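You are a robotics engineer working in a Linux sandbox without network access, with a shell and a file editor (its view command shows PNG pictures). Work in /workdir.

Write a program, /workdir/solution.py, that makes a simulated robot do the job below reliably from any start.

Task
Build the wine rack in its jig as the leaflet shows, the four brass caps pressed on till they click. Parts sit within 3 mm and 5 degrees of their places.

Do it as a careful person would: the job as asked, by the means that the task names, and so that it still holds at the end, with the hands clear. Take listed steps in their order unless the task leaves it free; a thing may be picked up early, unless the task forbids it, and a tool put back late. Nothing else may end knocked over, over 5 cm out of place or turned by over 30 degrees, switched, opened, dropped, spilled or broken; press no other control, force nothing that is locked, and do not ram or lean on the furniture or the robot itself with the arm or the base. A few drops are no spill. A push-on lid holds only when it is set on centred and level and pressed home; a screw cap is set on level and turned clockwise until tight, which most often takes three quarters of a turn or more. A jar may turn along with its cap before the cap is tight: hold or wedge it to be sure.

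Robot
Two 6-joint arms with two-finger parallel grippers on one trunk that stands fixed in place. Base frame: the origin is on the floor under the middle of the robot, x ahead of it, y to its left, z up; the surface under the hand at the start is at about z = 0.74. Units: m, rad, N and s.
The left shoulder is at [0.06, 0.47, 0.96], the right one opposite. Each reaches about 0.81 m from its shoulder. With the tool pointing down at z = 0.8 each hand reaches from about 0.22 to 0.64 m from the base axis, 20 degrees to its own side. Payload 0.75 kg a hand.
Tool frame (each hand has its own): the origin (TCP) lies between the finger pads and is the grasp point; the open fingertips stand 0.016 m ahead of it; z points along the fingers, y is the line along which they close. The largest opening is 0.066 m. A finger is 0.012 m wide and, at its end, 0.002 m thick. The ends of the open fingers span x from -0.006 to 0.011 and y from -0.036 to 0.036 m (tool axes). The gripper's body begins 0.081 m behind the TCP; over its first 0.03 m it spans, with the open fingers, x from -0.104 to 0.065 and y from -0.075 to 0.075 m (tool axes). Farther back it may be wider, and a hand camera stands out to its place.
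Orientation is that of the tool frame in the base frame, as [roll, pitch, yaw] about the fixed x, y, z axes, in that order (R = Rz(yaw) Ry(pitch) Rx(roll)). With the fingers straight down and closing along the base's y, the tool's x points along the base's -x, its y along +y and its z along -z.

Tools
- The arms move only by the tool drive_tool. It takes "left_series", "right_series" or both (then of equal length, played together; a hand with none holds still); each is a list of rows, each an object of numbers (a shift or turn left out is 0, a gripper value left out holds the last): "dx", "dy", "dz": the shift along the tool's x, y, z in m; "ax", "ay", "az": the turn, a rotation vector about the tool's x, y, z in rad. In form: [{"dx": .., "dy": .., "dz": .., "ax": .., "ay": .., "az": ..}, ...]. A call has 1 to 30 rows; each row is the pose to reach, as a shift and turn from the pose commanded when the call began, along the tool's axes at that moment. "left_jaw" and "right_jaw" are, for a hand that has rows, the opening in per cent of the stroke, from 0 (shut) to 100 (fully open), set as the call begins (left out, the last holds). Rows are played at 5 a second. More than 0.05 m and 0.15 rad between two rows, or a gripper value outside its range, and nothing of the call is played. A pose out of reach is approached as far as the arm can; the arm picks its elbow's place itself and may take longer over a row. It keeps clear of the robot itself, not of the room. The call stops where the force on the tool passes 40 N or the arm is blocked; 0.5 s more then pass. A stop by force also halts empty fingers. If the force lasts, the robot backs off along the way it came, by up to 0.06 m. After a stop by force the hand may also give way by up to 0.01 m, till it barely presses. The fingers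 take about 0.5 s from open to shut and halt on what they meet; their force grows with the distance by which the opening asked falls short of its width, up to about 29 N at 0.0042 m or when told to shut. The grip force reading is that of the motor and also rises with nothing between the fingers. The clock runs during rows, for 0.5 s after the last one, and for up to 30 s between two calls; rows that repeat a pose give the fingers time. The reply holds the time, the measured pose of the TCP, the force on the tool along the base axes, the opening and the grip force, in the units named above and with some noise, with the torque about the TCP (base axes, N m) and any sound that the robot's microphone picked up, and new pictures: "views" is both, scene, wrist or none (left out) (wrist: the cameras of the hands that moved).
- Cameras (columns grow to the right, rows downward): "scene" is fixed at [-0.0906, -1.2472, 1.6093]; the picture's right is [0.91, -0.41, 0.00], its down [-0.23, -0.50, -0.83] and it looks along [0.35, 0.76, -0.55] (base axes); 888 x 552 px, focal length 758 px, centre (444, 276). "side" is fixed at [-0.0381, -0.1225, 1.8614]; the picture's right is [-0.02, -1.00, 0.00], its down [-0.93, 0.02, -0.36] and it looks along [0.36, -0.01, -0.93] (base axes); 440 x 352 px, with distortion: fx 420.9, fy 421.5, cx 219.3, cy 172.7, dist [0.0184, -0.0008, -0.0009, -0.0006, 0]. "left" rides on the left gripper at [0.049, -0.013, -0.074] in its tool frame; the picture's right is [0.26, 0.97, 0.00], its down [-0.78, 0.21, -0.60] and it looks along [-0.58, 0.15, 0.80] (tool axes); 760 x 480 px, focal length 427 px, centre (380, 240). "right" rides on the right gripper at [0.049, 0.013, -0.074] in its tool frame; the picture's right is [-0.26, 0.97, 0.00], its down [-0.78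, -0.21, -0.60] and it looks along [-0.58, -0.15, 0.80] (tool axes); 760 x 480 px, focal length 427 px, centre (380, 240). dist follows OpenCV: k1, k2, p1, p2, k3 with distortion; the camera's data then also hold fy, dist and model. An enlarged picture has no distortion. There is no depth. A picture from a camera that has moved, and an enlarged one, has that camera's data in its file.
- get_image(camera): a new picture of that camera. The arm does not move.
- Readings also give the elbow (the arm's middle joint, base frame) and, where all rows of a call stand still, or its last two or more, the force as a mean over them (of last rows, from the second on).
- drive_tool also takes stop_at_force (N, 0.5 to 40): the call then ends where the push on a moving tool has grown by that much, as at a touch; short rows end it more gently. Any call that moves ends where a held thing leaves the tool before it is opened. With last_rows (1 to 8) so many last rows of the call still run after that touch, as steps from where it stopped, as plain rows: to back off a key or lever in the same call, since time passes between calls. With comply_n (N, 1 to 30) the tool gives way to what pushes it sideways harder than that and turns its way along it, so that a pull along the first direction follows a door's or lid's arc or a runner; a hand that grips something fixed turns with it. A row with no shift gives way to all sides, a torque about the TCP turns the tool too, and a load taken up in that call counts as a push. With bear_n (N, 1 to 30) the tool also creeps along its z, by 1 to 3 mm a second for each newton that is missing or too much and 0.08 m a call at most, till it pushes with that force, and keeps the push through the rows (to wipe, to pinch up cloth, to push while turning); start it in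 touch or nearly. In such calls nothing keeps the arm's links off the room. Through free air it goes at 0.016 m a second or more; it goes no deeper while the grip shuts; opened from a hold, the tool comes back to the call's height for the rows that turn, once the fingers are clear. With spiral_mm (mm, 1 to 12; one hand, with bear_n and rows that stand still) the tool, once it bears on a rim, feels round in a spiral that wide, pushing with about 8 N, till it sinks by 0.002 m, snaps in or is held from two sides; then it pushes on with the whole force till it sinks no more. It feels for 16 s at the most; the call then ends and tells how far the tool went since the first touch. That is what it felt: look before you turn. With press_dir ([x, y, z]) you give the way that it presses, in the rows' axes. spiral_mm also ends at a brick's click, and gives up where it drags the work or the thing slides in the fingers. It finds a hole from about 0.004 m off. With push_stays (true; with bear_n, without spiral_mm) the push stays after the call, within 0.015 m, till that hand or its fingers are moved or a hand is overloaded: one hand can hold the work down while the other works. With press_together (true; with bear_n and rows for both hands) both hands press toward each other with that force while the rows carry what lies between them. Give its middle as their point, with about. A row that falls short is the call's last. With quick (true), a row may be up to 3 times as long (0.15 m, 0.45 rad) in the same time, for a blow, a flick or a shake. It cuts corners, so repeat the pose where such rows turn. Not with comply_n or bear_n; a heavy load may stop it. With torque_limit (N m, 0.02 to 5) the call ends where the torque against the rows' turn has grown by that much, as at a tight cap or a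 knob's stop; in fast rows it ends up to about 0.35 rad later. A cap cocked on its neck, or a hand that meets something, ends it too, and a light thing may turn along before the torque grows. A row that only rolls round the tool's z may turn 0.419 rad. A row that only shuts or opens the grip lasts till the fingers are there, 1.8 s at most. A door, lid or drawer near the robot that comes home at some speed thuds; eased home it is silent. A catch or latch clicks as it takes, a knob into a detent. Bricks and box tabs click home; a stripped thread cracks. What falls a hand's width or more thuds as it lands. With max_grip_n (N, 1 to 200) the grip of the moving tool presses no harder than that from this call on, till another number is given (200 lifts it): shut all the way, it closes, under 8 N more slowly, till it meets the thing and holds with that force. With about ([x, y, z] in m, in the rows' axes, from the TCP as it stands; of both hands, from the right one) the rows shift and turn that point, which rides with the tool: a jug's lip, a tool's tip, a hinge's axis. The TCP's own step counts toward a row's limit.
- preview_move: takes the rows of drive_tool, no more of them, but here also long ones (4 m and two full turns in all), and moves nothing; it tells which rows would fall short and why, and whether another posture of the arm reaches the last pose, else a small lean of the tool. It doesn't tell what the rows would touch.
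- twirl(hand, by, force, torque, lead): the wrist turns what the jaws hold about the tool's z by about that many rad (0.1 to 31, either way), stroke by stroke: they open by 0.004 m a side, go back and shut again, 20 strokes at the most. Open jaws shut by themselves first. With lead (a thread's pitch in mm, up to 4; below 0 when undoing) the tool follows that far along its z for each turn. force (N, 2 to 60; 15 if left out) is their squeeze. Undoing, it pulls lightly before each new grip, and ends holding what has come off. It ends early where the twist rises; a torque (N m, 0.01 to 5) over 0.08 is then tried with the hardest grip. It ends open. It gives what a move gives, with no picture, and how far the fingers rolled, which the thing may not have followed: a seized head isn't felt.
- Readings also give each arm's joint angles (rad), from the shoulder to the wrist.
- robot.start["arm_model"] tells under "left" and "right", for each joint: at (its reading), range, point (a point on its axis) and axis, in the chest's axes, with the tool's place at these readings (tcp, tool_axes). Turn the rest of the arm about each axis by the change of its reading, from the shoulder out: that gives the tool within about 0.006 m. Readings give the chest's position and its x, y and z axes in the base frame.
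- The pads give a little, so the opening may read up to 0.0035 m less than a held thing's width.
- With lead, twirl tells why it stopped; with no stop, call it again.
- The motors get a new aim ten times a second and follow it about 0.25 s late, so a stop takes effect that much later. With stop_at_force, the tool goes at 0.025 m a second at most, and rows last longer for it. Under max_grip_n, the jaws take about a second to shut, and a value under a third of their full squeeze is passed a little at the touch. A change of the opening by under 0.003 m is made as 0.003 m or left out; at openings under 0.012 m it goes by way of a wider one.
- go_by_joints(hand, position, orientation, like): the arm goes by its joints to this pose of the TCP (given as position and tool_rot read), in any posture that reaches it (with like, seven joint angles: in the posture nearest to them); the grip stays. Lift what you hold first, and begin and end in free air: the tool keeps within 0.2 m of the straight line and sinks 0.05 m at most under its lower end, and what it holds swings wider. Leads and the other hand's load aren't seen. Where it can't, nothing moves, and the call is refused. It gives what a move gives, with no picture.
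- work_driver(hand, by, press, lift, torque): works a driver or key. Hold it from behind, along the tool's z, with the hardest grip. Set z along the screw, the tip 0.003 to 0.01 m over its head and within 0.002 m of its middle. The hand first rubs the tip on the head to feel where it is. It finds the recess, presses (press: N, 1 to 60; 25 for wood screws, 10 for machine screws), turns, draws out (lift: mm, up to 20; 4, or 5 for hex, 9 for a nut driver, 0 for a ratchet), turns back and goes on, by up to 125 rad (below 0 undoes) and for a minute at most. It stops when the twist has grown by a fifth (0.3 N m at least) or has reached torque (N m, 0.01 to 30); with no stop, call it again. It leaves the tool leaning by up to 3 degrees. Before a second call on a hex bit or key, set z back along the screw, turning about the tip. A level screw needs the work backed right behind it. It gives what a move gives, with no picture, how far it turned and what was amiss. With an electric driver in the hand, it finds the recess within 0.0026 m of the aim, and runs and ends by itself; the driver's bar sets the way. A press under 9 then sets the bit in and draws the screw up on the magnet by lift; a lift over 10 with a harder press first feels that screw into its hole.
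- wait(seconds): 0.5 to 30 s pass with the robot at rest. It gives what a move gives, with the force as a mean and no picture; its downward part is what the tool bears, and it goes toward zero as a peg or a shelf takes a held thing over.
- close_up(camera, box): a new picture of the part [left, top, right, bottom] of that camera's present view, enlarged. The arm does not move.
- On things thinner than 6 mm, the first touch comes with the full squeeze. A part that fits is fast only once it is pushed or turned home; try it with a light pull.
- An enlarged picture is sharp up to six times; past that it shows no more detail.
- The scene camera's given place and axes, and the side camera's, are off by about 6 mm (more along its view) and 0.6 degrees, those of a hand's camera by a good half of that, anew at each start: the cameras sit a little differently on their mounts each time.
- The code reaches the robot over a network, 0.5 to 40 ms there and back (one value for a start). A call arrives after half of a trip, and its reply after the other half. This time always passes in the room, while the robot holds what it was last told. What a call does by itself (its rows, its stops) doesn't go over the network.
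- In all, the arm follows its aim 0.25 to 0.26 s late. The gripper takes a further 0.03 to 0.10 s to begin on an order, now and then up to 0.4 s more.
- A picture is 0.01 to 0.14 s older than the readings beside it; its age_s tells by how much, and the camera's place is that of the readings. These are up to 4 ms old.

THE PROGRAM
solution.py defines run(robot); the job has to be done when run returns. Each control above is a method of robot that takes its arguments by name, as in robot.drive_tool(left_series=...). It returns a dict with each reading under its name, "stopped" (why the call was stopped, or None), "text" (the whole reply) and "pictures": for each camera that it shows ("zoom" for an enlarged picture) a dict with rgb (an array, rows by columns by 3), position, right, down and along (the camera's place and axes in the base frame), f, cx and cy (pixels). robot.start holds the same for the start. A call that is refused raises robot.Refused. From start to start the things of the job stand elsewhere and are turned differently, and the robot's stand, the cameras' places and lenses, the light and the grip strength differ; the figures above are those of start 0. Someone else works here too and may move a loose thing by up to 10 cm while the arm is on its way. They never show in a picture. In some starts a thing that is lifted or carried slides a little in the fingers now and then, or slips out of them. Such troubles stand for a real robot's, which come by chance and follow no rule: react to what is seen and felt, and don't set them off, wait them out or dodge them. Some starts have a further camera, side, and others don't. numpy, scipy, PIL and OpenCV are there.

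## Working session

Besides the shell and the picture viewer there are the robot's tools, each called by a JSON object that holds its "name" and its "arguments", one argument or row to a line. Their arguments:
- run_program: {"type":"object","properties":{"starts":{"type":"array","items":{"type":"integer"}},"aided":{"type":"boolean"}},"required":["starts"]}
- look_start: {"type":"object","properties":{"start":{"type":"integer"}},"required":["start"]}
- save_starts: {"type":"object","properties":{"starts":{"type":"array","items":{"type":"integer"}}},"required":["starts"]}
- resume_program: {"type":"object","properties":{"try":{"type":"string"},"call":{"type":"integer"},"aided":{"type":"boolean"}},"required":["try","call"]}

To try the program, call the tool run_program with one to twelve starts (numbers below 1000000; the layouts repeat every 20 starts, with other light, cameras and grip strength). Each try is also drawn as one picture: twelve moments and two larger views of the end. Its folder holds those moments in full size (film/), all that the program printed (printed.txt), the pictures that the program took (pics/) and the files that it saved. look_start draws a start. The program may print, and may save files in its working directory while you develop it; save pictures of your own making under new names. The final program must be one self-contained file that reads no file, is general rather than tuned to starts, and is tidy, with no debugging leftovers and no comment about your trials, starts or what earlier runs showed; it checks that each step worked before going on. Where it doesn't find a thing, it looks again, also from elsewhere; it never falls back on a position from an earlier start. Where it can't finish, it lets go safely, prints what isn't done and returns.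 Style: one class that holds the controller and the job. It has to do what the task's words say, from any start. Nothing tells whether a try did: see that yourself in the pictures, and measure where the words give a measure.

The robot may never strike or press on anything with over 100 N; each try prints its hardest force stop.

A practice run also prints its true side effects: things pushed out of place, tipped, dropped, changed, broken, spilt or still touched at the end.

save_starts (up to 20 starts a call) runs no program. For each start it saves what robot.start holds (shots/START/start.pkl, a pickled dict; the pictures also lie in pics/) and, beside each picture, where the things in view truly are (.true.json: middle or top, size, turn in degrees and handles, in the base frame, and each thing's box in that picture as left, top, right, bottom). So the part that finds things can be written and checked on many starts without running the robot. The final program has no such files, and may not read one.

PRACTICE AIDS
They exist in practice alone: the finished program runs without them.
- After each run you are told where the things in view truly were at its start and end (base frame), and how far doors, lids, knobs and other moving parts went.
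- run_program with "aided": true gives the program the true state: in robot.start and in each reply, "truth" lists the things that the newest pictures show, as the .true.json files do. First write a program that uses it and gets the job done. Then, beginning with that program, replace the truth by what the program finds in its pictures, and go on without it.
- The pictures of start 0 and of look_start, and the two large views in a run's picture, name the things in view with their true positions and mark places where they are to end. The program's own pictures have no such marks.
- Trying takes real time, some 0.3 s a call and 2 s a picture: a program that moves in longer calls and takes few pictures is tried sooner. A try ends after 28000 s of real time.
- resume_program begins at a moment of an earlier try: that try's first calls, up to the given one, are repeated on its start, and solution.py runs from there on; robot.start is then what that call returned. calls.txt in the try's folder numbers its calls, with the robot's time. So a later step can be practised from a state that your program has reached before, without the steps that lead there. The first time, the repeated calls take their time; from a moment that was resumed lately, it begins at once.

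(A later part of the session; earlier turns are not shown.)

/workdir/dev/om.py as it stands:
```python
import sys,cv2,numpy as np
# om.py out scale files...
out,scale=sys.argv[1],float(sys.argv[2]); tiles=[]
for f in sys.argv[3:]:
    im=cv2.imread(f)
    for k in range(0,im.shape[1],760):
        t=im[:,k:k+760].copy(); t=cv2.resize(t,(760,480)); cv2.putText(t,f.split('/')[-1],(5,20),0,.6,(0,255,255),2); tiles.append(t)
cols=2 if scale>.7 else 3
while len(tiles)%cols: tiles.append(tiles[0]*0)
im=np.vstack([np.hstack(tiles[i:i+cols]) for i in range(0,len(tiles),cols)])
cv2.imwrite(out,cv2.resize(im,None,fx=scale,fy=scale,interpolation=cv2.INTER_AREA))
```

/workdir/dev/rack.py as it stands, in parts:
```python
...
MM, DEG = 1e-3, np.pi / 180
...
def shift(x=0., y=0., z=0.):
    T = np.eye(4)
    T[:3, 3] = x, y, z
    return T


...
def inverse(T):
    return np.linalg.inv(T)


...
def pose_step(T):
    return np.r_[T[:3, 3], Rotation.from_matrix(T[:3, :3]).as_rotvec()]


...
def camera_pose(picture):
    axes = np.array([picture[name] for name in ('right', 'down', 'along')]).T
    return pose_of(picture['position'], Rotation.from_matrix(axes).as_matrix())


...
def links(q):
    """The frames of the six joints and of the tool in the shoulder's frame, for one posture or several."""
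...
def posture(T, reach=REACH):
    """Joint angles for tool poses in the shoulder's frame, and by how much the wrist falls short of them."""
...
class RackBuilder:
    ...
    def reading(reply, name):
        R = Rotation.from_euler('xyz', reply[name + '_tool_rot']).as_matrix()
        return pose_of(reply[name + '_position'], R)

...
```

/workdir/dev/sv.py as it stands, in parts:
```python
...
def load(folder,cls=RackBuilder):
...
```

```bash
cd /workdir/runs; cut -c1-210 013_start2/dbg.txt; python3 - <<'EOF'
import pickle,numpy as np,collections
A=pickle.load(open('013_start2/all.pkl','rb'))
d=collections.defaultdict(list)
for a in A: d[a[1]].append(a[2])
for k,v in d.items(): print(k,len(v),np.mean(v).round(2))
print(A[5][4]['text'])
EOF
```

```text
330 0 PLAN 6 post left cost 0.3 tilt 36 roll 0 at [0.0,0.0,65.0] from [183.5,75.4,13.6] to [-104.0,-104.0,18.0] 5.8s
334 530   obs True l 0.6mm 0.11d part [0.4,0.2,0.0] [0.0, 0.1, -0.0]  [sup 0.61 part 49/84 fill 0.66] 0.4s
336 534   settle True 2 [[0.4,-0.1,1.7],[0.4,-0.1,1.7]]
337 536   settle True 1 [[0.7,0.9,0.1],[0.7,0.9,0.1]]
340 539   obs True l 0.6mm 0.16d part [-0.2,0.3,-1.0] [1.5, -0.0, 1.2]  [sup 0.61 part 95/169 fill 0.34] 0.3s
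340 539  take True width 18.7
345 560  watcher True [-132.2,-39.8,198.3] 0.1s
347 560   obs True l 0.6mm 0.08d r 0.3mm 0.07d part [0.0,-0.0,0.0] [0.0, 0.1, -0.0]  [sup 0.66 part 183/297 fill 0.57] 0.5s
353 568   settle True 6 [[-0.1,0.2,-1.6],[0.1,-0.4,-1.6]]
355 568   obs True l 0.3mm 0.06d r 0.2mm 0.03d part [0.0,0.0,0.0] [-0.0, 0.0, 0.0]  [sup 0.65 part 187/297 fill 0.52] 0.5s
361 576   settle True 6 [[0.3,0.4,-0.7],[0.1,0.0,-0.7]]
363 576   obs True l 0.3mm 0.03d r 0.3mm 0.03d part [0.0,0.0,0.0] [0.0, 0.0, -0.0]  [sup 0.65 part 188/296 fill 0.54] 0.5s
365 579   settle True 2 [[-0.1,0.2,-0.8],[0.0,-0.1,-0.8]]
367 579   obs True l 0.4mm 0.04d r 0.1mm 0.03d part [-0.0,-0.0,-0.0] [-0.0, -0.0, 0.0]  [sup 0.65 part 188/295 fill 0.51] 0.5s
373 586   settle True 6 [[-0.9,0.6,0.4],[-0.5,0.2,0.4]]
375 586   obs True l 0.2mm 0.07d r 0.2mm 0.02d part [-0.0,0.0,-0.0] [-0.0, -0.0, 0.0]  [sup 0.65 part 189/295 fill 0.60] 0.6s
375 586  align True [[-0.5,1.3,0.0],[-0.4,0.7,0.0]]
378 589   obs True l 0.2mm 0.03d r 0.1mm 0.02d part [0.0,-0.0,-0.0] [-0.0, -0.0, -0.0]  [sup 0.63 part 183/294 fill 0.51] 1.1s
378 589  lower False [[-0.4,2.1,-16.7],[-0.7,0.5,-16.7]]
385 598   settle True 6 [[1.2,-0.6,0.6],[0.6,-0.6,0.6]]
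387 598   obs True l 0.2mm 0.02d r 0.2mm 0.02d part [-0.0,-0.0,0.0] [-0.0, -0.0, 0.0]  [sup 0.65 part 187/295 fill 0.57] 0.5s
392 604   settle True 5 [[0.0,-0.1,-0.5],[-0.4,0.1,-0.5]]
394 604   obs True l 0.2mm 0.04d r 0.1mm 0.03d part [-0.0,-0.0,0.0] [0.0, -0.0, 0.0]  [sup 0.65 part 189/296 fill 0.54] 0.5s
394 604  align True [[0.2,0.7,-0.8],[-0.2,0.7,-0.8]]
397 606   obs True l 0.2mm 0.03d r 0.1mm 0.02d part [0.1,-0.1,-0.1] [-0.2, -0.6, -0.1]  [sup 0.63 part 183/297 fill 0.53] 1.0s
397 606  lower False [[0.9,3.2,-16.9],[0.0,2.6,-16.9]]
400 611   settle True 2 [[-0.2,0.1,-0.2],[0.2,-0.2,-0.2]]
402 611   obs True l 0.2mm 0.04d r 0.1mm 0.01d part [0.0,0.0,-0.0] [-0.0, 0.0, 0.0]  [sup 0.64 part 184/297 fill 0.48] 0.6s
402 611  align True [[0.4,0.5,-0.6],[0.3,0.1,-0.6]]
405 614   obs True l 0.1mm 0.03d r 0.0mm 0.01d part [0.0,0.0,-0.0] [-0.0, -0.1, 0.0]  [sup 0.63 part 183/299 fill 0.51] 1.0s
405 614  lower False [[1.4,3.5,-16.7],[0.9,2.1,-16.7]]
411 622   settle True 5 [[-0.0,-0.2,-0.9],[0.1,0.2,-0.9]]
413 622   obs True l 0.2mm 0.05d r 0.2mm 0.02d part [-0.0,0.0,0.0] [0.0, -0.0, 0.0]  [sup 0.65 part 187/297 fill 0.55] 0.5s
419 629   settle True 6 [[0.5,-0.6,-0.3],[0.2,-0.4,-0.3]]
421 629   obs True l 0.2mm 0.03d r 0.1mm 0.02d part [0.0,0.0,-0.0] [0.0, -0.0, 0.0]  [sup 0.64 part 181/295 fill 0.46] 0.6s
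421 629  align True [[0.7,-0.0,-0.4],[0.5,-0.0,-0.4]]
424 632   obs True l 0.2mm 0.03d r 0.0mm 0.03d part [0.0,0.0,0.0] [0.0, -0.1, 0.0]  [sup 0.64 part 186/295 fill 0.55] 1.1s
427 634   obs True l 0.3mm 0.04d r 0.0mm 0.01d part [0.1,-0.0,-0.0] [-0.0, -0.3, -0.0]  [sup 0.64 part 189/295 fill 0.58] 1.3s
427 634  lower True [[0.1,0.6,-0.3],[-0.0,0.8,-0.3]]
431 640   obs True l 0.2mm 0.01d r 0.1mm 0.03d part [-0.3,0.2,-0.1] [-0.1, 0.1, -0.0]  [sup 0.65 part 133/217 fill 0.48] 1.1s
431 640  release True [[-0.9,-1.0,0.2],[-0.8,-0.9,0.2]]
431 640 PLAN 7 post left cost 0.1 tilt -18 roll 0 at [-0.0,0.0,49.3] from [183.0,175.2,14.0] to [-104.0,104.0,18.0] 2.9s
434 650   obs True l 0.4mm 0.05d part [0.4,-0.2,-0.1] [-0.2, 0.1, -0.0]  [sup 0.65 part 73/126 fill 0.75] 0.2s
436 653   settle True 2 [[-0.4,0.5,-0.0],[-0.4,0.5,-0.0]]
438 656   settle True 2 [[0.4,-0.3,0.1],[0.4,-0.3,0.1]]
441 659   obs True l 0.1mm 0.05d part [0.7,0.5,-0.1] [1.1, -1.3, -0.4]  [sup 0.62 part 54/117 fill 0.80] 0.3s
441 659  take True width 18.7
444 668  watcher True [-148.4,-158.6,193.0] 0.2s
446 668   obs True l 0.5mm 0.04d r 0.5mm 0.05d part [0.2,0.0,-0.1] [0.0, 0.1, 0.0]  [sup 0.66 part 103/175 fill 0.69] 0.8s
447 670   settle True 1 [[0.5,-0.1,-0.0],[0.3,0.1,-0.0]]
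449 670   obs True l 0.3mm 0.08d r 0.1mm 0.06d part [-0.2,0.0,0.2] [0.0, 0.2, 0.0]  [sup 0.64 part 106/191 fill 0.66] 0.8s
449 670  align True [[-0.1,0.8,-0.1],[0.1,0.8,-0.1]]
452 673   obs True l 0.2mm 0.05d r 0.1mm 0.03d part [-0.1,0.3,-0.3] [0.8, -1.1, -0.2]  [sup 0.64 part 111/215 fill 0.67] 1.7s
452 673  lower False [[-0.7,2.9,-16.6],[-2.4,3.1,-16.6]]
459 683   settle True 6 [[1.1,-1.2,0.7],[0.8,-0.7,0.7]]
461 683   obs True l 0.3mm 0.06d r 0.4mm 0.02d part [0.1,-0.1,-0.0] [0.2, 0.0, -0.1]  [sup 0.65 part 116/199 fill 0.72] 0.8s
461 683  align True [[0.2,-0.7,0.2],[0.1,-0.1,0.2]]
464 685   obs True l 0.1mm 0.04d r 0.1mm 0.02d part [0.1,0.2,-0.1] [0.5, -1.0, -0.1]  [sup 0.65 part 122/214 fill 0.75] 1.0s
464 685  lower False [[-0.4,1.2,-15.1],[-2.3,2.1,-15.1]]
471 694   settle True 6 [[-0.9,0.9,0.3],[-0.5,0.7,0.3]]
473 694   obs True l 0.4mm 0.03d r 0.2mm 0.02d part [0.1,-0.1,-0.0] [0.0, 0.1, 0.0]  [sup 0.65 part 121/205 fill 0.68] 0.6s
474 696   settle True 1 [[-0.2,0.2,-0.7],[-0.1,0.3,-0.7]]
476 696   obs True l 0.1mm 0.06d r 0.2mm 0.02d part [-0.2,0.0,0.2] [0.0, 0.0, 0.0]  [sup 0.65 part 119/204 fill 0.69] 0.5s
482 704   settle True 6 [[-0.2,0.2,0.3],[-0.0,-0.1,0.3]]
484 704   obs True l 0.4mm 0.03d r 0.1mm 0.05d part [0.2,-0.0,-0.1] [-0.1, -0.1, 0.0]  [sup 0.65 part 115/203 fill 0.68] 0.9s
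485 706   settle True 1 [[-0.5,0.0,-0.2],[-0.1,-0.0,-0.2]]
487 706   obs True l 0.3mm 0.02d r 0.1mm 0.02d part [0.0,-0.0,0.0] [-0.0, 0.1, 0.0]  [sup 0.65 part 120/200 fill 0.66] 0.9s
487 706  align True [[-1.3,1.0,-0.3],[-0.8,0.7,-0.3]]
490 709   obs True l 0.1mm 0.06d r 0.1mm 0.02d part [0.1,0.1,-0.2] [0.4, -1.3, -0.1]  [sup 0.65 part 121/212 fill 0.69] 1.6s
490 709  lower False [[-0.3,1.2,-15.5],[-2.5,1.4,-15.5]]
495 717   settle True 4 [[0.4,-0.0,-0.3],[0.1,0.1,-0.3]]
497 717   obs True l 0.2mm 0.03d r 0.2mm 0.02d part [0.1,-0.0,0.0] [0.0, -0.3, 0.0]  [sup 0.65 part 114/200 fill 0.66] 0.8s
499 720   settle True 2 [[-0.3,-0.2,-0.7],[-0.1,-0.2,-0.7]]
501 720   obs True l 0.2mm 0.02d r 0.2mm 0.02d part [0.1,-0.0,-0.1] [-0.1, -0.0, 0.0]  [sup 0.65 part 115/195 fill 0.63] 0.5s
503 723   settle True 2 [[0.3,0.1,0.4],[0.1,-0.0,0.4]]
505 723   obs True l 0.1mm 0.05d r 0.2mm 0.03d part [-0.1,-0.0,0.0] [-0.1, -0.0, 0.0]  [sup 0.64 part 112/199 fill 0.65] 0.6s
506 725   settle True 1 [[-0.2,0.1,0.1],[-0.1,0.1,0.1]]
508 725   obs True l 0.2mm 0.03d r 0.1mm 0.02d part [0.1,-0.0,-0.1] [-0.0, -0.0, 0.0]  [sup 0.65 part 116/198 fill 0.67] 0.6s
508 725  align True [[-0.7,0.8,-0.2],[-0.7,0.5,-0.2]]
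511 728   obs True l 0.2mm 0.04d r 0.1mm 0.02d part [-0.0,0.0,0.1] [0.0, -0.1, -0.0]  [sup 0.64 part 118/210 fill 0.60] 1.0s
511 728  lower False [[-1.6,2.5,-16.6],[-1.1,1.5,-16.6]]
517 736   settle True 5 [[0.1,-0.3,-0.2],[-0.1,-0.2,-0.2]]
519 736   obs True l 0.2mm 0.03d r 0.2mm 0.04d part [-0.0,-0.0,-0.0] [-0.2, 0.1, 0.0]  [sup 0.65 part 116/198 fill 0.63] 0.5s
519 736  align True [[-0.3,0.8,-0.5],[-0.3,0.6,-0.5]]
522 738   obs True l 0.2mm 0.06d r 0.0mm 0.02d part [0.2,0.3,-0.4] [0.7, -1.4, -0.2]  [sup 0.64 part 111/209 fill 0.69] 1.6s
522 738  lower False [[-2.4,3.4,-16.6],[-4.4,3.3,-16.6]]
525 743   settle True 2 [[-0.1,0.2,-0.8],[-0.3,0.1,-0.8]]
527 743   obs True l 0.2mm 0.02d r 0.2mm 0.02d part [-0.0,-0.1,0.1] [0.1, 0.2, -0.0]  [sup 0.64 part 112/197 fill 0.62] 0.5s
531 748   settle True 4 [[0.3,-0.1,-0.3],[0.3,0.1,-0.3]]
533 748   obs True l 0.2mm 0.03d r 0.1mm 0.02d part [0.0,-0.0,0.0] [-0.1, 0.0, 0.0]  [sup 0.65 part 115/194 fill 0.66] 0.5s
533 748  align True [[-0.5,0.8,-0.6],[-0.4,0.5,-0.6]]
536 751   obs True l 0.2mm 0.04d r 0.1mm 0.02d part [0.5,0.2,-0.6] [0.4, -2.9, -0.1]  [sup 0.64 part 111/204 fill 0.68] 1.6s
536 751  lower False [[-0.2,2.5,-16.7],[-6.0,2.1,-16.6]]
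537 754 Traceback (most recent call last):
  File "solution.py", line 1557, in go
    try: self.build() if RESUME else self.run()
         ~~~~~~~~~~^^
  File "solution.py", line 1466, in build
    raise RuntimeError('a step failed')
RuntimeError: a step failed

537 754 END built 7 cpu 52
drive_tool 131 1.45
get_image 40 0.78
close_up 36 0.66
time: 533.7
left_position: [0.568, 0.0884, 0.8612]
left_tool_rot: [-3.075, -0.63, -0.063]
left_contact_force: [2.2, -0.4, -1.7]
left_wrist_torque: [-0.06, 0.09, -0.01]
left_width: 0.0301
left_grip_force: 0.0
left_joint angles: [0.782, 0.846, 0.0, 1.035, -0.597, 0.894, -2.107]
left_elbow: [0.2468, 0.2839, 1.114]
right_position: [0.2928, -0.0719, 0.8689]
right_tool_rot: [-2.864, 0.534, -2.178]
right_contact_force: [0.0, 1.2, -0.9]
right_wrist_torque: [-0.09, -0.04, 0.0]
right_width: 0.0301
right_grip_force: 0.1
right_joint angles: [1.21, 0.298, 0.0, 1.979, -0.812, 0.56, 0.958]
right_elbow: [0.111, -0.334, 1.229]
left joints allow a turn about the tool's z of: [0.873, -5.061]
chest position: [0.0, 0.0, 0.96]
chest axes: [[1.0, 0.0, 0.0], [0.0, 1.0, 0.0], [0.0, 0.0, 1.0]]
```

```bash
cd /workdir/runs; python3 ../dev/om.py ../dev/m1.png 1 013_start2/o0402.jpg 013_start2/o0519.jpg 013_start2/o0522.jpg
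cat > ../dev/a13.py <<'EOF'
import pickle,sys
from rack import *
A=pickle.load(open(sys.argv[1]+'/all.pkl','rb')); name=sys.argv[2]; lo,hi=int(sys.argv[3]),int(sys.argv[4])
sh=shift(.06,.47 if name=='left' else -.47,.96)
st=pickle.load(open('/workdir/shots/2/start.pkl','rb')); sh=shift(*np.add(st['chest position'],st['arm_model'][name]['point'][1]))
prev=None;q0=None
for n,c,w,k,r,cams in A:
    if not lo<=n<=hi: continue
    if name+'_position' in r:
        T=RackBuilder.reading(r,name); q=posture(inverse(sh)@T,.6057)[0]
        if q0 is None: q0=q; p0=T[:3,3]
        print(n,c[:5],r.get('time'),((T[:3,3]-p0)/MM).round(1),((q-q0)*1e3).round(1),r[name+'_contact_force'],len(k.get(name+'_series',[])))
    else: print(n,c,list(r)[:8])
EOF
cd ../dev; python3 a13.py ../runs/013_start2 left 495 512
```

```text
495 drive 717.0 [0. 0. 0.] [0. 0. 0. 0. 0. 0.] [5.1, -7.4, -0.9] 3
496 get_image ['stopped', 'text', 'taken']
497 close_up ['stopped', 'text', '1.82 times; it has an f, cx and cy of its own']
498 drive 719.2 [0.  0.4 0.4] [-1.9 -6.3  8.   5.  -9.7 -7.8] [-0.8, 1.9, -2.5] 3
499 drive 720.3 [-0.1  0.4  0.4] [-2.2 -6.2  7.7  5.4 -9.2 -5.4] [-1.5, 1.7, -2.0] 3
500 get_image ['stopped', 'text', 'taken']
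501 close_up ['stopped', 'text', '1.82 times; it has an f, cx and cy of its own']
502 drive 722.3 [-1.   0.9 -1.4] [ -2.5  -2.5   8.9   4.3  -8.4 -12.3] [2.5, -1.9, -1.6] 3
503 drive 723.4 [-0.7  0.  -0.8] [-3.1 -2.6  6.6  3.6 -8.7 -1.4] [-4.0, 3.5, -3.3] 3
504 get_image ['stopped', 'text', 'taken']
505 close_up ['stopped', 'text', '1.82 times; it has an f, cx and cy of its own']
506 drive 725.4 [-0.2  0.1 -0.5] [-3.3 -2.5  4.9  6.8 -7.4 -3. ] [-1.1, 2.2, -2.1] 3
507 get_image ['stopped', 'text', 'taken']
508 close_up ['stopped', 'text', '1.82 times; it has an f, cx and cy of its own']
509 drive 727.7 [ 1.  -1.3 -4.9] [ -3.    4.4   8.8   4.4 -27.3  -4.3] [5.4, -6.1, 7.6] 5
510 get_image ['stopped', 'text', 'taken']
511 close_up ['stopped', 'text', '1.84 times; it has an f, cx and cy of its own']
512 drive 730.0 [ 0.2 -1.2  0.4] [ -3.4  -4.5   4.6   3.6 -11.9  -5.1] [-2.7, 1.8, -3.1] 3
```

View /workdir/dev/m1.png

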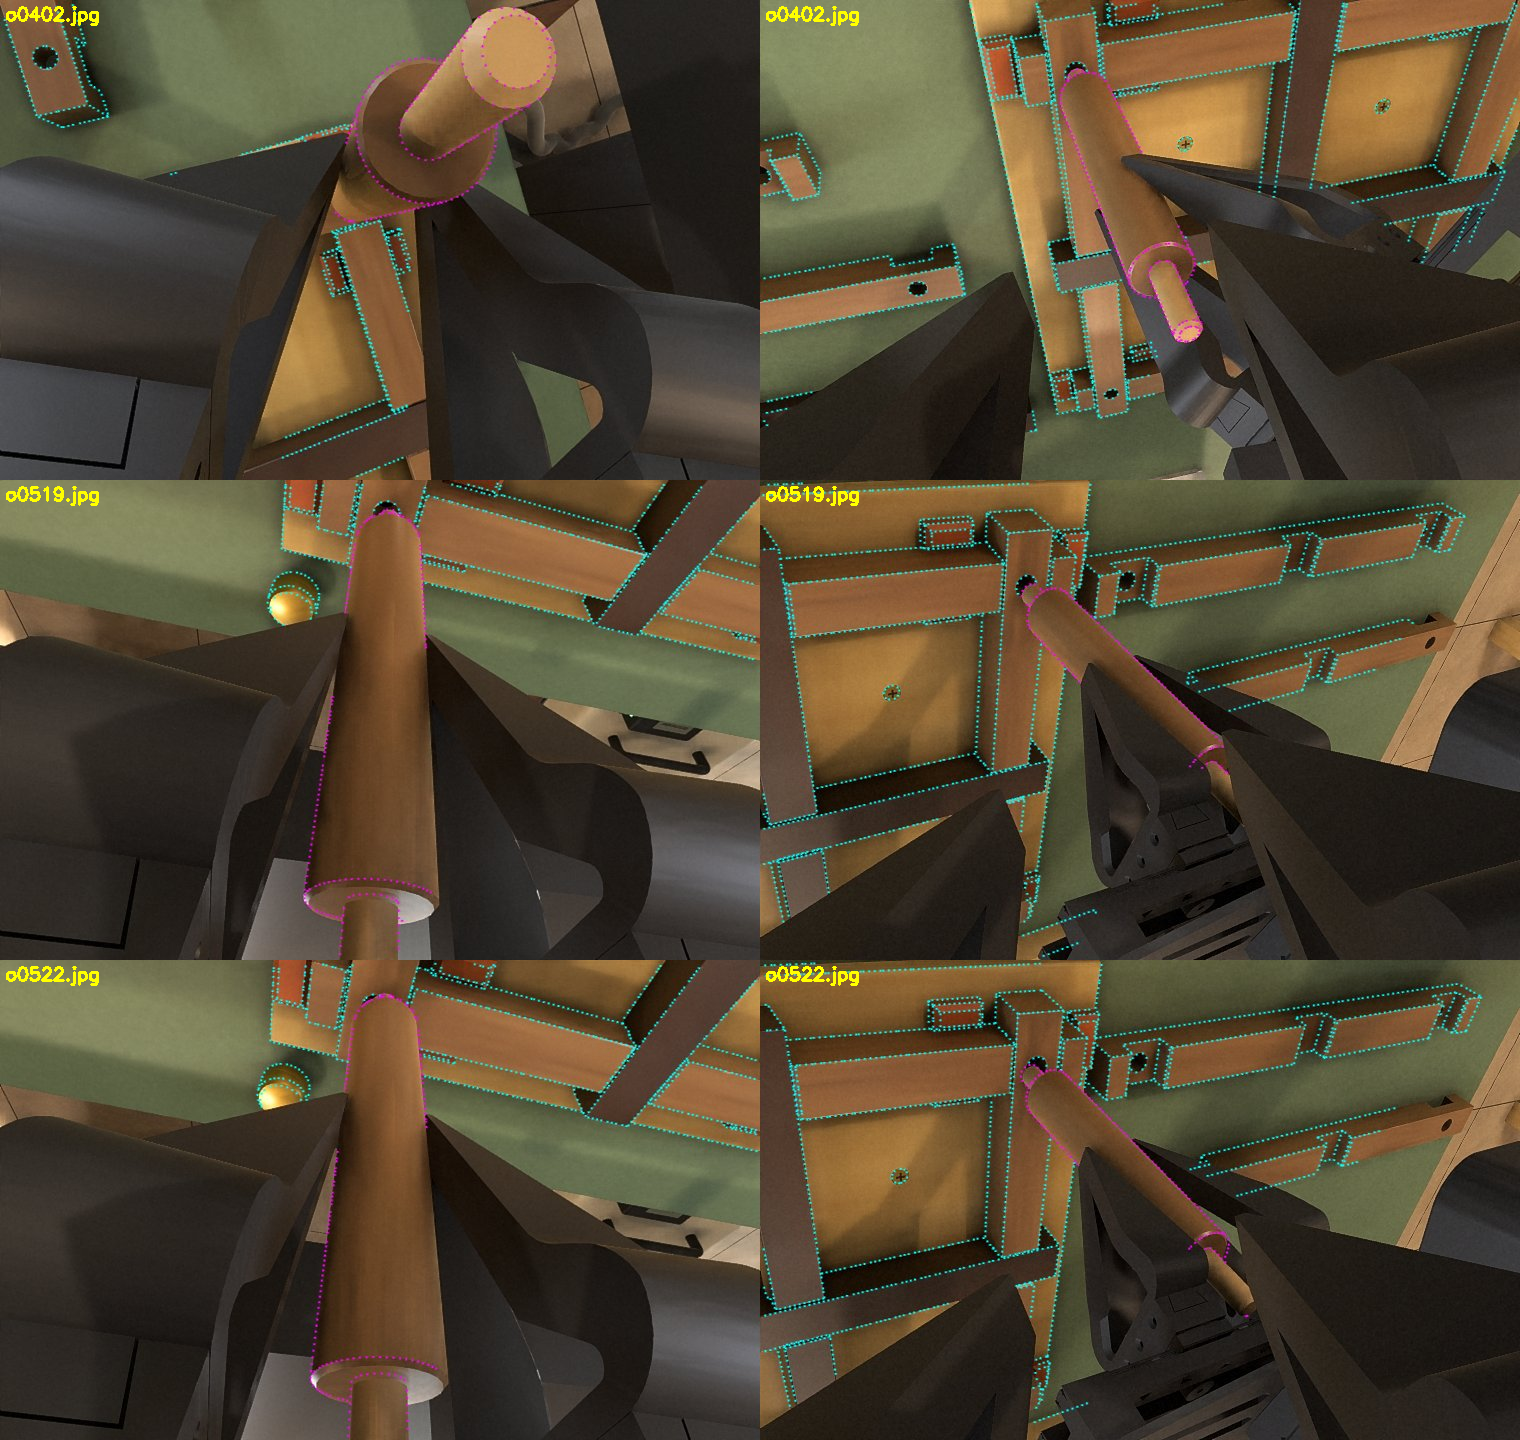

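```bash
cd /workdir/dev; cat > a14.py <<'EOF'
import pickle,sys
from rack import *
np.set_printoptions(suppress=True,linewidth=200)
A=pickle.load(open(sys.argv[1]+'/all.pkl','rb')); name=sys.argv[2]
st=pickle.load(open('/workdir/shots/2/start.pkl','rb')); sh=shift(*np.add(st['chest position'],st['arm_model'][name]['point'][1]))
mount=inverse(RackBuilder.reading(st,name))@camera_pose(st['pictures'][name])
last=None;D=[];Q=[]
for n,c,w,k,r,cams in A:
    if name+'_position' in r: last=RackBuilder.reading(r,name); moved=name+'_series' in k
    cam=cams.get(name, cams.get('zoom') if k.get('camera')==name else None)
    if cam is not None and last is not None:
        T=cam@inverse(mount); d=pose_step(inverse(last)@T)*1e3; dq=(posture(inverse(sh)@T,.6057)[0]-posture(inverse(sh)@last,.6057)[0])*1e3
        print(n,c,moved,d.round(2),dq.round(1)); D.append(d)
print(np.mean(D,0).round(2),np.std(D,0).round(2))
EOF
python3 a14.py ../runs/013_start2 left | tail -30; python3 a14.py ../runs/013_start2 right | tail -8; cat ../runs/013_start2/pics/$(ls ../runs/013_start2/pics | grep json | tail -1)
```

```text
401 get_image True [ 0.42 -0.02 -0.14 -1.3   1.88 -0.22] [ 0.3  0.7 -2.  -1.9  2.2  0.3]
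404 get_image True [ 0.61 -0.05  0.08 -1.64  2.03  0.15] [-0.1  1.6 -3.4 -1.8  2.8  0. ]
412 get_image True [ 0.73  0.05 -0.18 -1.51  2.36  0.66] [ 0.   0.7 -2.4 -2.3  2.6  0.9]
420 get_image True [ 0.28 -0.1   0.21  0.36  0.41  0.04] [-0.5  0.6 -1.  -0.2 -0.4 -0.4]
423 get_image True [ 0.4   0.04  0.14 -2.49  1.49  0.85] [ 0.   2.  -3.7 -1.3  3.7  0.6]
426 get_image True [ 0.77 -0.19  0.29 -0.01  2.14  0.03] [-0.6  1.4 -2.7 -1.9  0.5 -0.1]
430 get_image True [ 0.45 -0.12 -0.15 -0.89  1.42  0.68] [ 0.1  0.9 -2.4 -1.2  2.   0.4]
434 get_image True [-0.32  0.41 -0.25 -1.37  0.64 -1.14] [-0.   1.2 -3.4  1.9  2.1 -2.4]
441 get_image True [-0.51  0.27  0.13 -1.04  1.97 -0.57] [-0.6  3.6 -7.4  2.6  4.9 -2.8]
445 get_image False [ 0.27  0.76 -0.25 -1.82  0.23  1.02] [-0.2  1.2 -2.8 -1.2  0.1  0.8]
448 get_image True [ 0.73  0.98 -0.3  -1.95  0.51 -0.71] [ 0.2  2.5 -4.9 -1.   0.7 -0.8]
451 get_image True [ 0.66  1.02 -0.53 -0.56  0.02 -0.04] [-0.1  2.9 -6.6 -0.2  3.1 -0.9]
460 get_image True [ 0.58  0.76 -0.27 -2.03 -0.2  -0.49] [ 0.5  1.9 -3.8 -1.5  0.8  0.1]
463 get_image True [ 0.34  0.7  -0.11 -1.82  0.59  0.34] [-0.1  1.1 -2.2 -1.  -0.6  0.3]
472 get_image True [ 0.67  1.01 -0.08 -2.06  0.38  0.19] [ 0.   2.5 -4.3 -1.3  0.1  0.3]
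475 get_image True [ 0.57  0.88 -0.21 -2.48  0.39 -0.2 ] [ 0.3  1.7 -3.4 -1.6 -0.2  0.2]
483 get_image True [ 0.74  0.92 -0.08  0.05 -0.1   1.23] [-0.3  3.6 -6.1  0.1  2.5  0.4]
486 get_image True [ 0.49  0.68 -0.43 -1.02  0.41  0.47] [ 0.1  1.4 -3.8 -0.4  1.4  0.2]
489 get_image True [ 0.58  0.69 -0.37 -0.74  0.55  0.4 ] [ 0.   1.8 -4.2 -0.   1.4 -0. ]
496 get_image True [ 0.43  0.69 -0.29 -1.69  0.43  0.1 ] [ 0.1  1.2 -2.9 -0.9  0.3  0.2]
500 get_image True [ 0.33  0.55 -0.33 -2.04 -0.16  0.92] [ 0.5  0.7 -2.2 -1.6  0.4  1.7]
504 get_image True [ 0.47  0.72 -0.13 -0.9  -0.17  0.08] [ 0.   2.1 -3.8 -0.7  1.2  0. ]
507 get_image True [ 0.41  0.9  -0.24 -1.99  0.2  -0.45] [-0.1  1.6 -3.4 -1.4  0.4 -0.4]
510 get_image True [ 0.34  0.92 -0.46 -1.91  1.4  -0.73] [-0.5  0.6 -2.9 -0.5 -0.2 -1.5]
518 get_image True [ 0.33  1.14 -0.14 -0.31 -0.36 -0.71] [-1.   2.9 -5.5 -0.4  2.4 -2. ]
521 get_image True [ 0.64  0.48 -0.13 -1.65  0.96 -0.6 ] [ 0.5  1.2 -2.2 -0.5 -0.7 -0.1]
526 get_image True [ 0.75  0.68 -0.26 -0.99  0.99  0.53] [ 0.2  1.9 -3.9  0.1  0.6  0.3]
532 get_image True [ 0.65  0.8  -0.3  -1.97  0.8   0.6 ] [ 0.3  1.5 -3.5 -0.9  0.1  0.8]
535 get_image True [ 0.25  0.68 -0.3  -1.87  1.09  0.71] [-0.3  0.3 -1.6 -0.7 -0.7  0.5]
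[ 0.48  0.43 -0.1  -1.28  0.91  0.11] [0.25 0.44 0.23 0.75 0.77 0.57]
508 close_up False [ 0.54 -0.18 -0.38  0.48  1.1   1.7 ] [ 0.5 -1.5  1.5  0.4  1.1  1.8]
511 close_up False [ 0.53 -0.2  -0.52  0.48  1.1   1.65] [ 0.4 -1.9  1.7  0.4  1.3  1.6]
519 close_up False [ 0.46 -0.28 -0.42  0.36  1.06  1.62] [ 0.1 -1.7  1.8  0.8  0.9  1. ]
522 close_up False [ 0.45 -0.19 -0.36  0.32  1.07  1.59] [ 0.2 -1.4  1.4  0.8  0.9  1.1]
527 close_up False [ 0.54 -0.44 -0.32  0.22  0.98  1.57] [ 0.  -1.8  2.7  1.1 -0.   0.6]
533 close_up False [ 0.54 -0.44 -0.32  0.16  1.01  1.57] [ 0.  -1.8  2.7  1.3 -0.1  0.5]
536 close_up False [ 0.54 -0.44 -0.32  0.16  1.01  1.57] [ 0.  -1.8  2.7  1.3 -0.1  0.5]
[ 0.41 -0.19 -0.24  0.33  0.42  0.62] [0.16 0.11 0.19 0.48 0.58 0.89]
{"position": [0.1695, -0.0391, 1.0397], "right": [-0.0891, 0.814, 0.574], "down": [0.6905, -0.3649, 0.6245], "along": [0.7178, 0.452, -0.5296], "f": 787.4, "cx": 374.5, "cy": 442.7, "age_s": 0.04}
```

```bash
cd /workdir/dev; cat > a15.py <<'EOF'
import pickle,sys
from rack import *
np.set_printoptions(suppress=True,linewidth=200)
A=pickle.load(open(sys.argv[1]+'/all.pkl','rb')); name=sys.argv[2]
st=pickle.load(open('/workdir/shots/2/start.pkl','rb')); sh=shift(*np.add(st['chest position'],st['arm_model'][name]['point'][1]))
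print(sh[:3,3])
rows=[];crow=[]
for n,c,w,k,r,cams in A:
    if name+'_position' in r:
        last=RackBuilder.reading(r,name); j=np.delete(r[name+'_joint angles'],2); F=sh@links(j)[6]
        rows.append(np.r_[n,(last[:3,3]-F[:3,3])*1e3,pose_step(inverse(F)@last)[3:]*1e3,(posture(inverse(sh)@last,.6057)[0]-j)*1e3])
    cam=cams.get(name, cams.get('zoom') if k.get('camera')==name else None)
    if cam is not None: crow.append(np.r_[n,pose_step(inverse(F)@cam)*1e3])
rows=np.array(rows);crow=np.array(crow)
for k in range(0,len(rows),15): print(rows[k:k+15].mean(0).round(2),rows[k:k+15,1:].std(0).round(2))
for k in range(0,len(crow),8): print(crow[k:k+8].mean(0).round(2),crow[k:k+8,1:].std(0).round(2))
EOF
python3 a15.py ../runs/013_start2 left;python3 a15.py ../runs/013_start2 right
```

```text
[0.06 0.47 0.96]
[  339.53    -0.27  -869.7      0.16   414.72    -0.84  -253.37 -1664.67    -0.46    -0.09   345.09     0.95  1559.41] [   0.27  148.08    0.34  512.79    1.14  972.88  163.76    0.76    1.49 1062.16    1.48 3367.77]
[  359.53     0.3  -1103.34     0.01  1231.12     0.58 -1621.64 -1918.89    -0.25     0.02 -1333.41     0.84 -3380.44] [0.39 1.35 0.27 8.55 1.12 6.22 0.83 0.68 1.48 6.07 1.2  6.81]
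[  381.6     -0.25 -1103.69     0.13  1239.26     0.09 -1621.49 -1917.01    -0.7      0.51 -1339.89     0.32 -3376.74] [ 0.46  1.12  0.34  9.14  1.08  7.29  1.87  0.96  1.47 10.9   1.51 12.12]
[  405.53     0.05 -1105.01     0.21  1260.13    -0.09 -1606.61 -1916.27    -0.63     0.18 -1369.03     0.31 -3350.49] [ 0.44  2.17  0.35 11.11  0.92  8.08  2.49  0.64  1.23 12.9   1.1  14.08]
[  429.87    -0.04  -802.2      0.19   871.62    -0.33   104.42 -1341.9     -0.8      0.77  -812.4     -0.19 -1038.76] [   0.23  273.47    0.41  365.56    1.34 1601.7   516.25    1.2     1.58  532.77    1.69 2128.73]
[  454.07    -0.24  -707.54     0.25   -21.58    -1.38   132.43 -1705.61    -0.16    -0.39  -451.62     1.9   4885.2 ] [ 0.26  2.91  0.22 12.89  0.98  4.8   3.83  0.7   1.    6.86  0.95 12.65]
[  477.33    -0.01  -705.51     0.21   -44.9     -0.98   139.28 -1711.21    -0.07    -0.52  -446.05     1.47  4895.63] [0.17 1.07 0.25 4.26 0.84 4.38 2.03 0.85 1.2  3.07 1.04 3.9 ]
[  504.07    -0.15  -705.3      0.14   -54.69    -1.1    137.87 -1725.56     0.08    -0.5   -418.91     1.33  4874.31] [0.22 1.3  0.3  5.4  1.02 6.63 3.4  0.78 0.84 5.9  1.08 9.36]
[  527.09     0.04  -706.52     0.27   -73.23    -1.2    140.16 -1733.27    -0.03    -0.8   -404.18     1.77  4867.03] [ 0.21  2.22  0.21 10.27  1.08  6.08  4.17  0.55  0.9   6.95  0.98  5.57]
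[ 356.62 -520.67 -236.82 -498.75   81.76 -480.41 -132.44] [307.07 574.17 258.42 322.27   7.   851.6 ]
[ 404.38 -695.21 -564.93 -654.05  279.05 -485.49 -626.98] [ 4.92  2.18  7.03 11.62  9.03  5.74]
[ 441.88  -72.34  140.94 -244.2   -87.98 -667.29 1165.37] [ 375.8   564.69  232.79  447.39  345.31 1132.52]
[ 483.      1.61  694.72  -90.42 -563.27 -434.33 1407.88] [1.42 1.44 2.96 7.29 5.13 5.63]
[ 519.12    0.89  693.81  -96.5  -578.3  -423.72 1414.73] [ 2.2   1.53  4.32 11.21  9.1   6.03]
[ 0.06 -0.47  0.96]
[339.53  -0.02  -0.11   0.03   0.16  -0.54   0.88   0.16  -0.44   0.6   -1.07  -0.37   1.85] [0.16 0.19 0.28 0.87 0.76 0.81 0.84 0.65 0.49 0.72 1.11 1.2 ]
[359.53  -0.13  -0.     0.17   0.14  -1.04   0.72   0.92  -0.58   0.2   -1.51   0.04   2.46] [0.14 0.16 0.28 1.06 1.05 0.75 0.34 0.63 0.61 1.23 0.75 1.15]
[381.6   -0.08  -0.01   0.51  -0.63  -0.79   0.33   0.4   -1.17  -0.2   -0.53   0.46   0.94] [0.11 0.09 0.2  0.12 0.83 0.22 0.4  0.4  0.61 1.01 0.49 0.81]
[405.53   0.24   0.08   0.62  -0.56  -1.24   1.07  -0.09  -0.67  -1.1   -0.85   0.66   1.37] [0.04 0.01 0.23 0.39 0.34 0.9  0.19 0.55 0.19 0.27 0.37 0.86]
[429.87   0.25   0.09   0.77  -1.1   -2.12   1.05   0.15  -1.28  -0.72  -1.53  -0.01   1.97] [0.   0.   0.1  0.68 0.86 0.71 0.32 0.59 0.63 0.8  0.97 0.35]
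[454.07   0.21  -0.09   0.48  -0.43  -1.48   1.63  -0.11  -1.02   0.15  -1.38  -0.38   2.68] [0.1  0.17 0.4  0.5  0.44 0.96 0.41 0.74 0.71 1.18 0.92 1.66]
[477.33   0.39  -0.05   0.7   -0.45  -2.15   1.07  -0.25  -1.13  -0.3   -2.3   -0.33   2.86] [0.32 0.23 0.23 0.81 0.59 1.17 0.71 0.35 0.19 0.54 0.62 0.87]
[504.07  -0.     0.33   0.67  -1.86  -2.72  -1.17   0.87  -0.96   0.21  -2.46  -2.54   1.61] [0.03 0.03 0.42 0.78 0.59 0.27 0.08 0.89 0.17 0.11 0.27 0.38]
[527.09  -0.08   0.39   0.58  -1.22  -2.24  -0.19   1.11  -0.48  -0.45  -2.86  -1.58   3.13] [0.   0.09 0.14 0.   0.   0.   0.08 0.11 0.63 0.17 0.53 0.23]
[ 370.75   48.85   12.36  -73.73 -448.05 -582.16 1759.04] [0.13 0.14 0.24 0.83 0.32 0.68]
[ 415.     48.69   12.48  -73.76 -448.69 -582.57 1759.21] [0.02 0.05 0.19 0.59 0.19 0.15]
[ 463.12   48.44   12.37  -74.08 -448.71 -582.49 1760.42] [0.24 0.15 0.13 1.17 0.42 0.78]
[ 502.25   48.82   12.75  -74.05 -450.25 -581.26 1759.41] [0.08 0.15 0.32 1.   0.26 0.29]
[ 529.5    48.85   12.67  -73.86 -449.36 -581.56 1760.13] [0.01 0.02 0.03 0.07 0.05 0.01]
```

```bash
cd /workdir/dev; sed -i "s/j=np.delete(r\[name+'_joint angles'\],2);/j=np.delete(r[name+'_joint angles'],2)*([-1,1,1,-1,1,-1] if name=='left' else 1);/" a15.py; python3 a15.py ../runs/013_start2 left; python3 - <<'EOF'
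import pickle
st=pickle.load(open('/workdir/shots/2/start.pkl','rb'))
print(st['arm_model']['left'])
EOF
```

```text
[0.06 0.47 0.96]
[339.53  -0.27  -0.08   0.16  -0.12  -1.18  -0.27  -0.4   -0.46  -0.09  -0.51   0.95  -0.06] [0.27 0.25 0.34 0.71 0.88 0.49 0.44 0.76 1.49 1.53 1.48 1.35]
[359.53   0.3    0.35   0.01  -0.2   -1.    -1.69   0.57  -0.25   0.02   1.13   0.84  -1.9 ] [0.39 0.18 0.27 1.09 0.89 1.1  0.68 0.68 1.48 1.18 1.2  0.99]
[381.6   -0.25   0.08   0.13  -0.36  -0.85  -0.54  -0.47  -0.7    0.51   1.04   0.32  -1.54] [0.46 0.25 0.34 1.38 0.79 1.35 0.81 0.96 1.47 0.93 1.51 1.19]
[405.53   0.05   0.13   0.21   0.11  -0.69  -0.69   0.    -0.63   0.18   0.97   0.31  -1.42] [0.44 0.22 0.35 1.04 0.51 0.88 0.74 0.64 1.23 0.7  1.1  1.15]
[429.87  -0.04   0.12   0.19  -0.26  -1.2   -0.34   0.1   -0.8    0.77   0.13  -0.19  -0.36] [0.23 0.24 0.41 1.07 0.94 1.29 0.56 1.2  1.58 1.53 1.69 1.37]
[454.07  -0.24   0.07   0.25   0.44  -1.4   -0.59  -0.01  -0.16  -0.39  -0.55   1.9   -0.54] [0.26 0.3  0.22 0.96 0.99 0.51 0.62 0.7  1.   0.92 0.95 0.78]
[477.33  -0.01   0.1    0.21   0.12  -0.97  -0.65   0.39  -0.07  -0.52  -0.45   1.47  -0.24] [0.17 0.3  0.25 0.94 0.85 0.66 0.51 0.85 1.2  0.86 1.04 0.64]
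[504.07  -0.15  -0.02   0.14   0.11  -1.1   -0.43   0.04   0.08  -0.5   -0.64   1.33  -0.23] [0.22 0.24 0.3  0.93 1.01 1.17 0.81 0.78 0.84 0.99 1.08 1.2 ]
[527.09   0.04   0.08   0.27  -0.04  -1.18  -0.57   0.55  -0.03  -0.8   -0.73   1.77   0.12] [0.21 0.21 0.21 1.05 1.07 0.94 0.39 0.55 0.9  1.11 0.98 1.27]
[ 356.62   48.76  -13.1   -74.27 -544.72 -417.95 1262.46] [0.33 0.56 0.25 0.67 0.79 0.8 ]
[ 404.38   48.85  -13.29  -74.24 -543.93 -418.18 1262.69] [0.35 0.32 0.42 1.26 0.68 1.12]
[ 441.88   48.58  -12.9   -74.3  -544.65 -419.38 1262.4 ] [0.42 0.33 0.29 1.19 1.24 0.82]
[ 483.     48.79  -12.65  -74.46 -545.13 -419.47 1262.66] [0.23 0.19 0.34 0.57 0.63 0.81]
[ 519.12   48.87  -12.61  -74.56 -545.45 -419.07 1262.43] [0.15 0.15 0.25 0.85 0.84 0.56]
{'at': [0.36338, -0.12008, 0.0, 1.89717, 0.0007, 1.37549, 0.36093], 'range': [[-3.05433, 3.05433], [-1.81514, 1.22173], [0.0, 0.0], [0.03491, 3.10669], [-3.05433, 3.05433], [-1.8326, 2.19911], [-3.05433, 3.05433]], 'point': [[0.06, 0.47, -0.0481], [0.06, 0.47, 0.0], [0.06, 0.47, 0.0], [0.0817, 0.4618, 0.305], [0.2647, 0.3922, 0.264], [0.3561, 0.3574, 0.2435], [0.355, 0.3578, 0.1388]], 'axis': [[0.0, 0.0, -1.0], [0.3554, 0.9347, 0.0], [0.0, 0.0, 0.0], [0.3554, 0.9347, 0.0], [-0.9149, 0.3478, 0.2049], [0.3552, 0.9348, -0.0007], [0.0105, -0.0033, 0.9999]], 'slides': [False, False, False, False, False, False, False], 'tcp': [0.3541, 0.3581, 0.0438], 'tool_axes': [[-1.0, 0.0015, 0.0097], [0.0015, 1.0, 0.0033], [-0.0097, 0.0033, -0.9999]]}
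```

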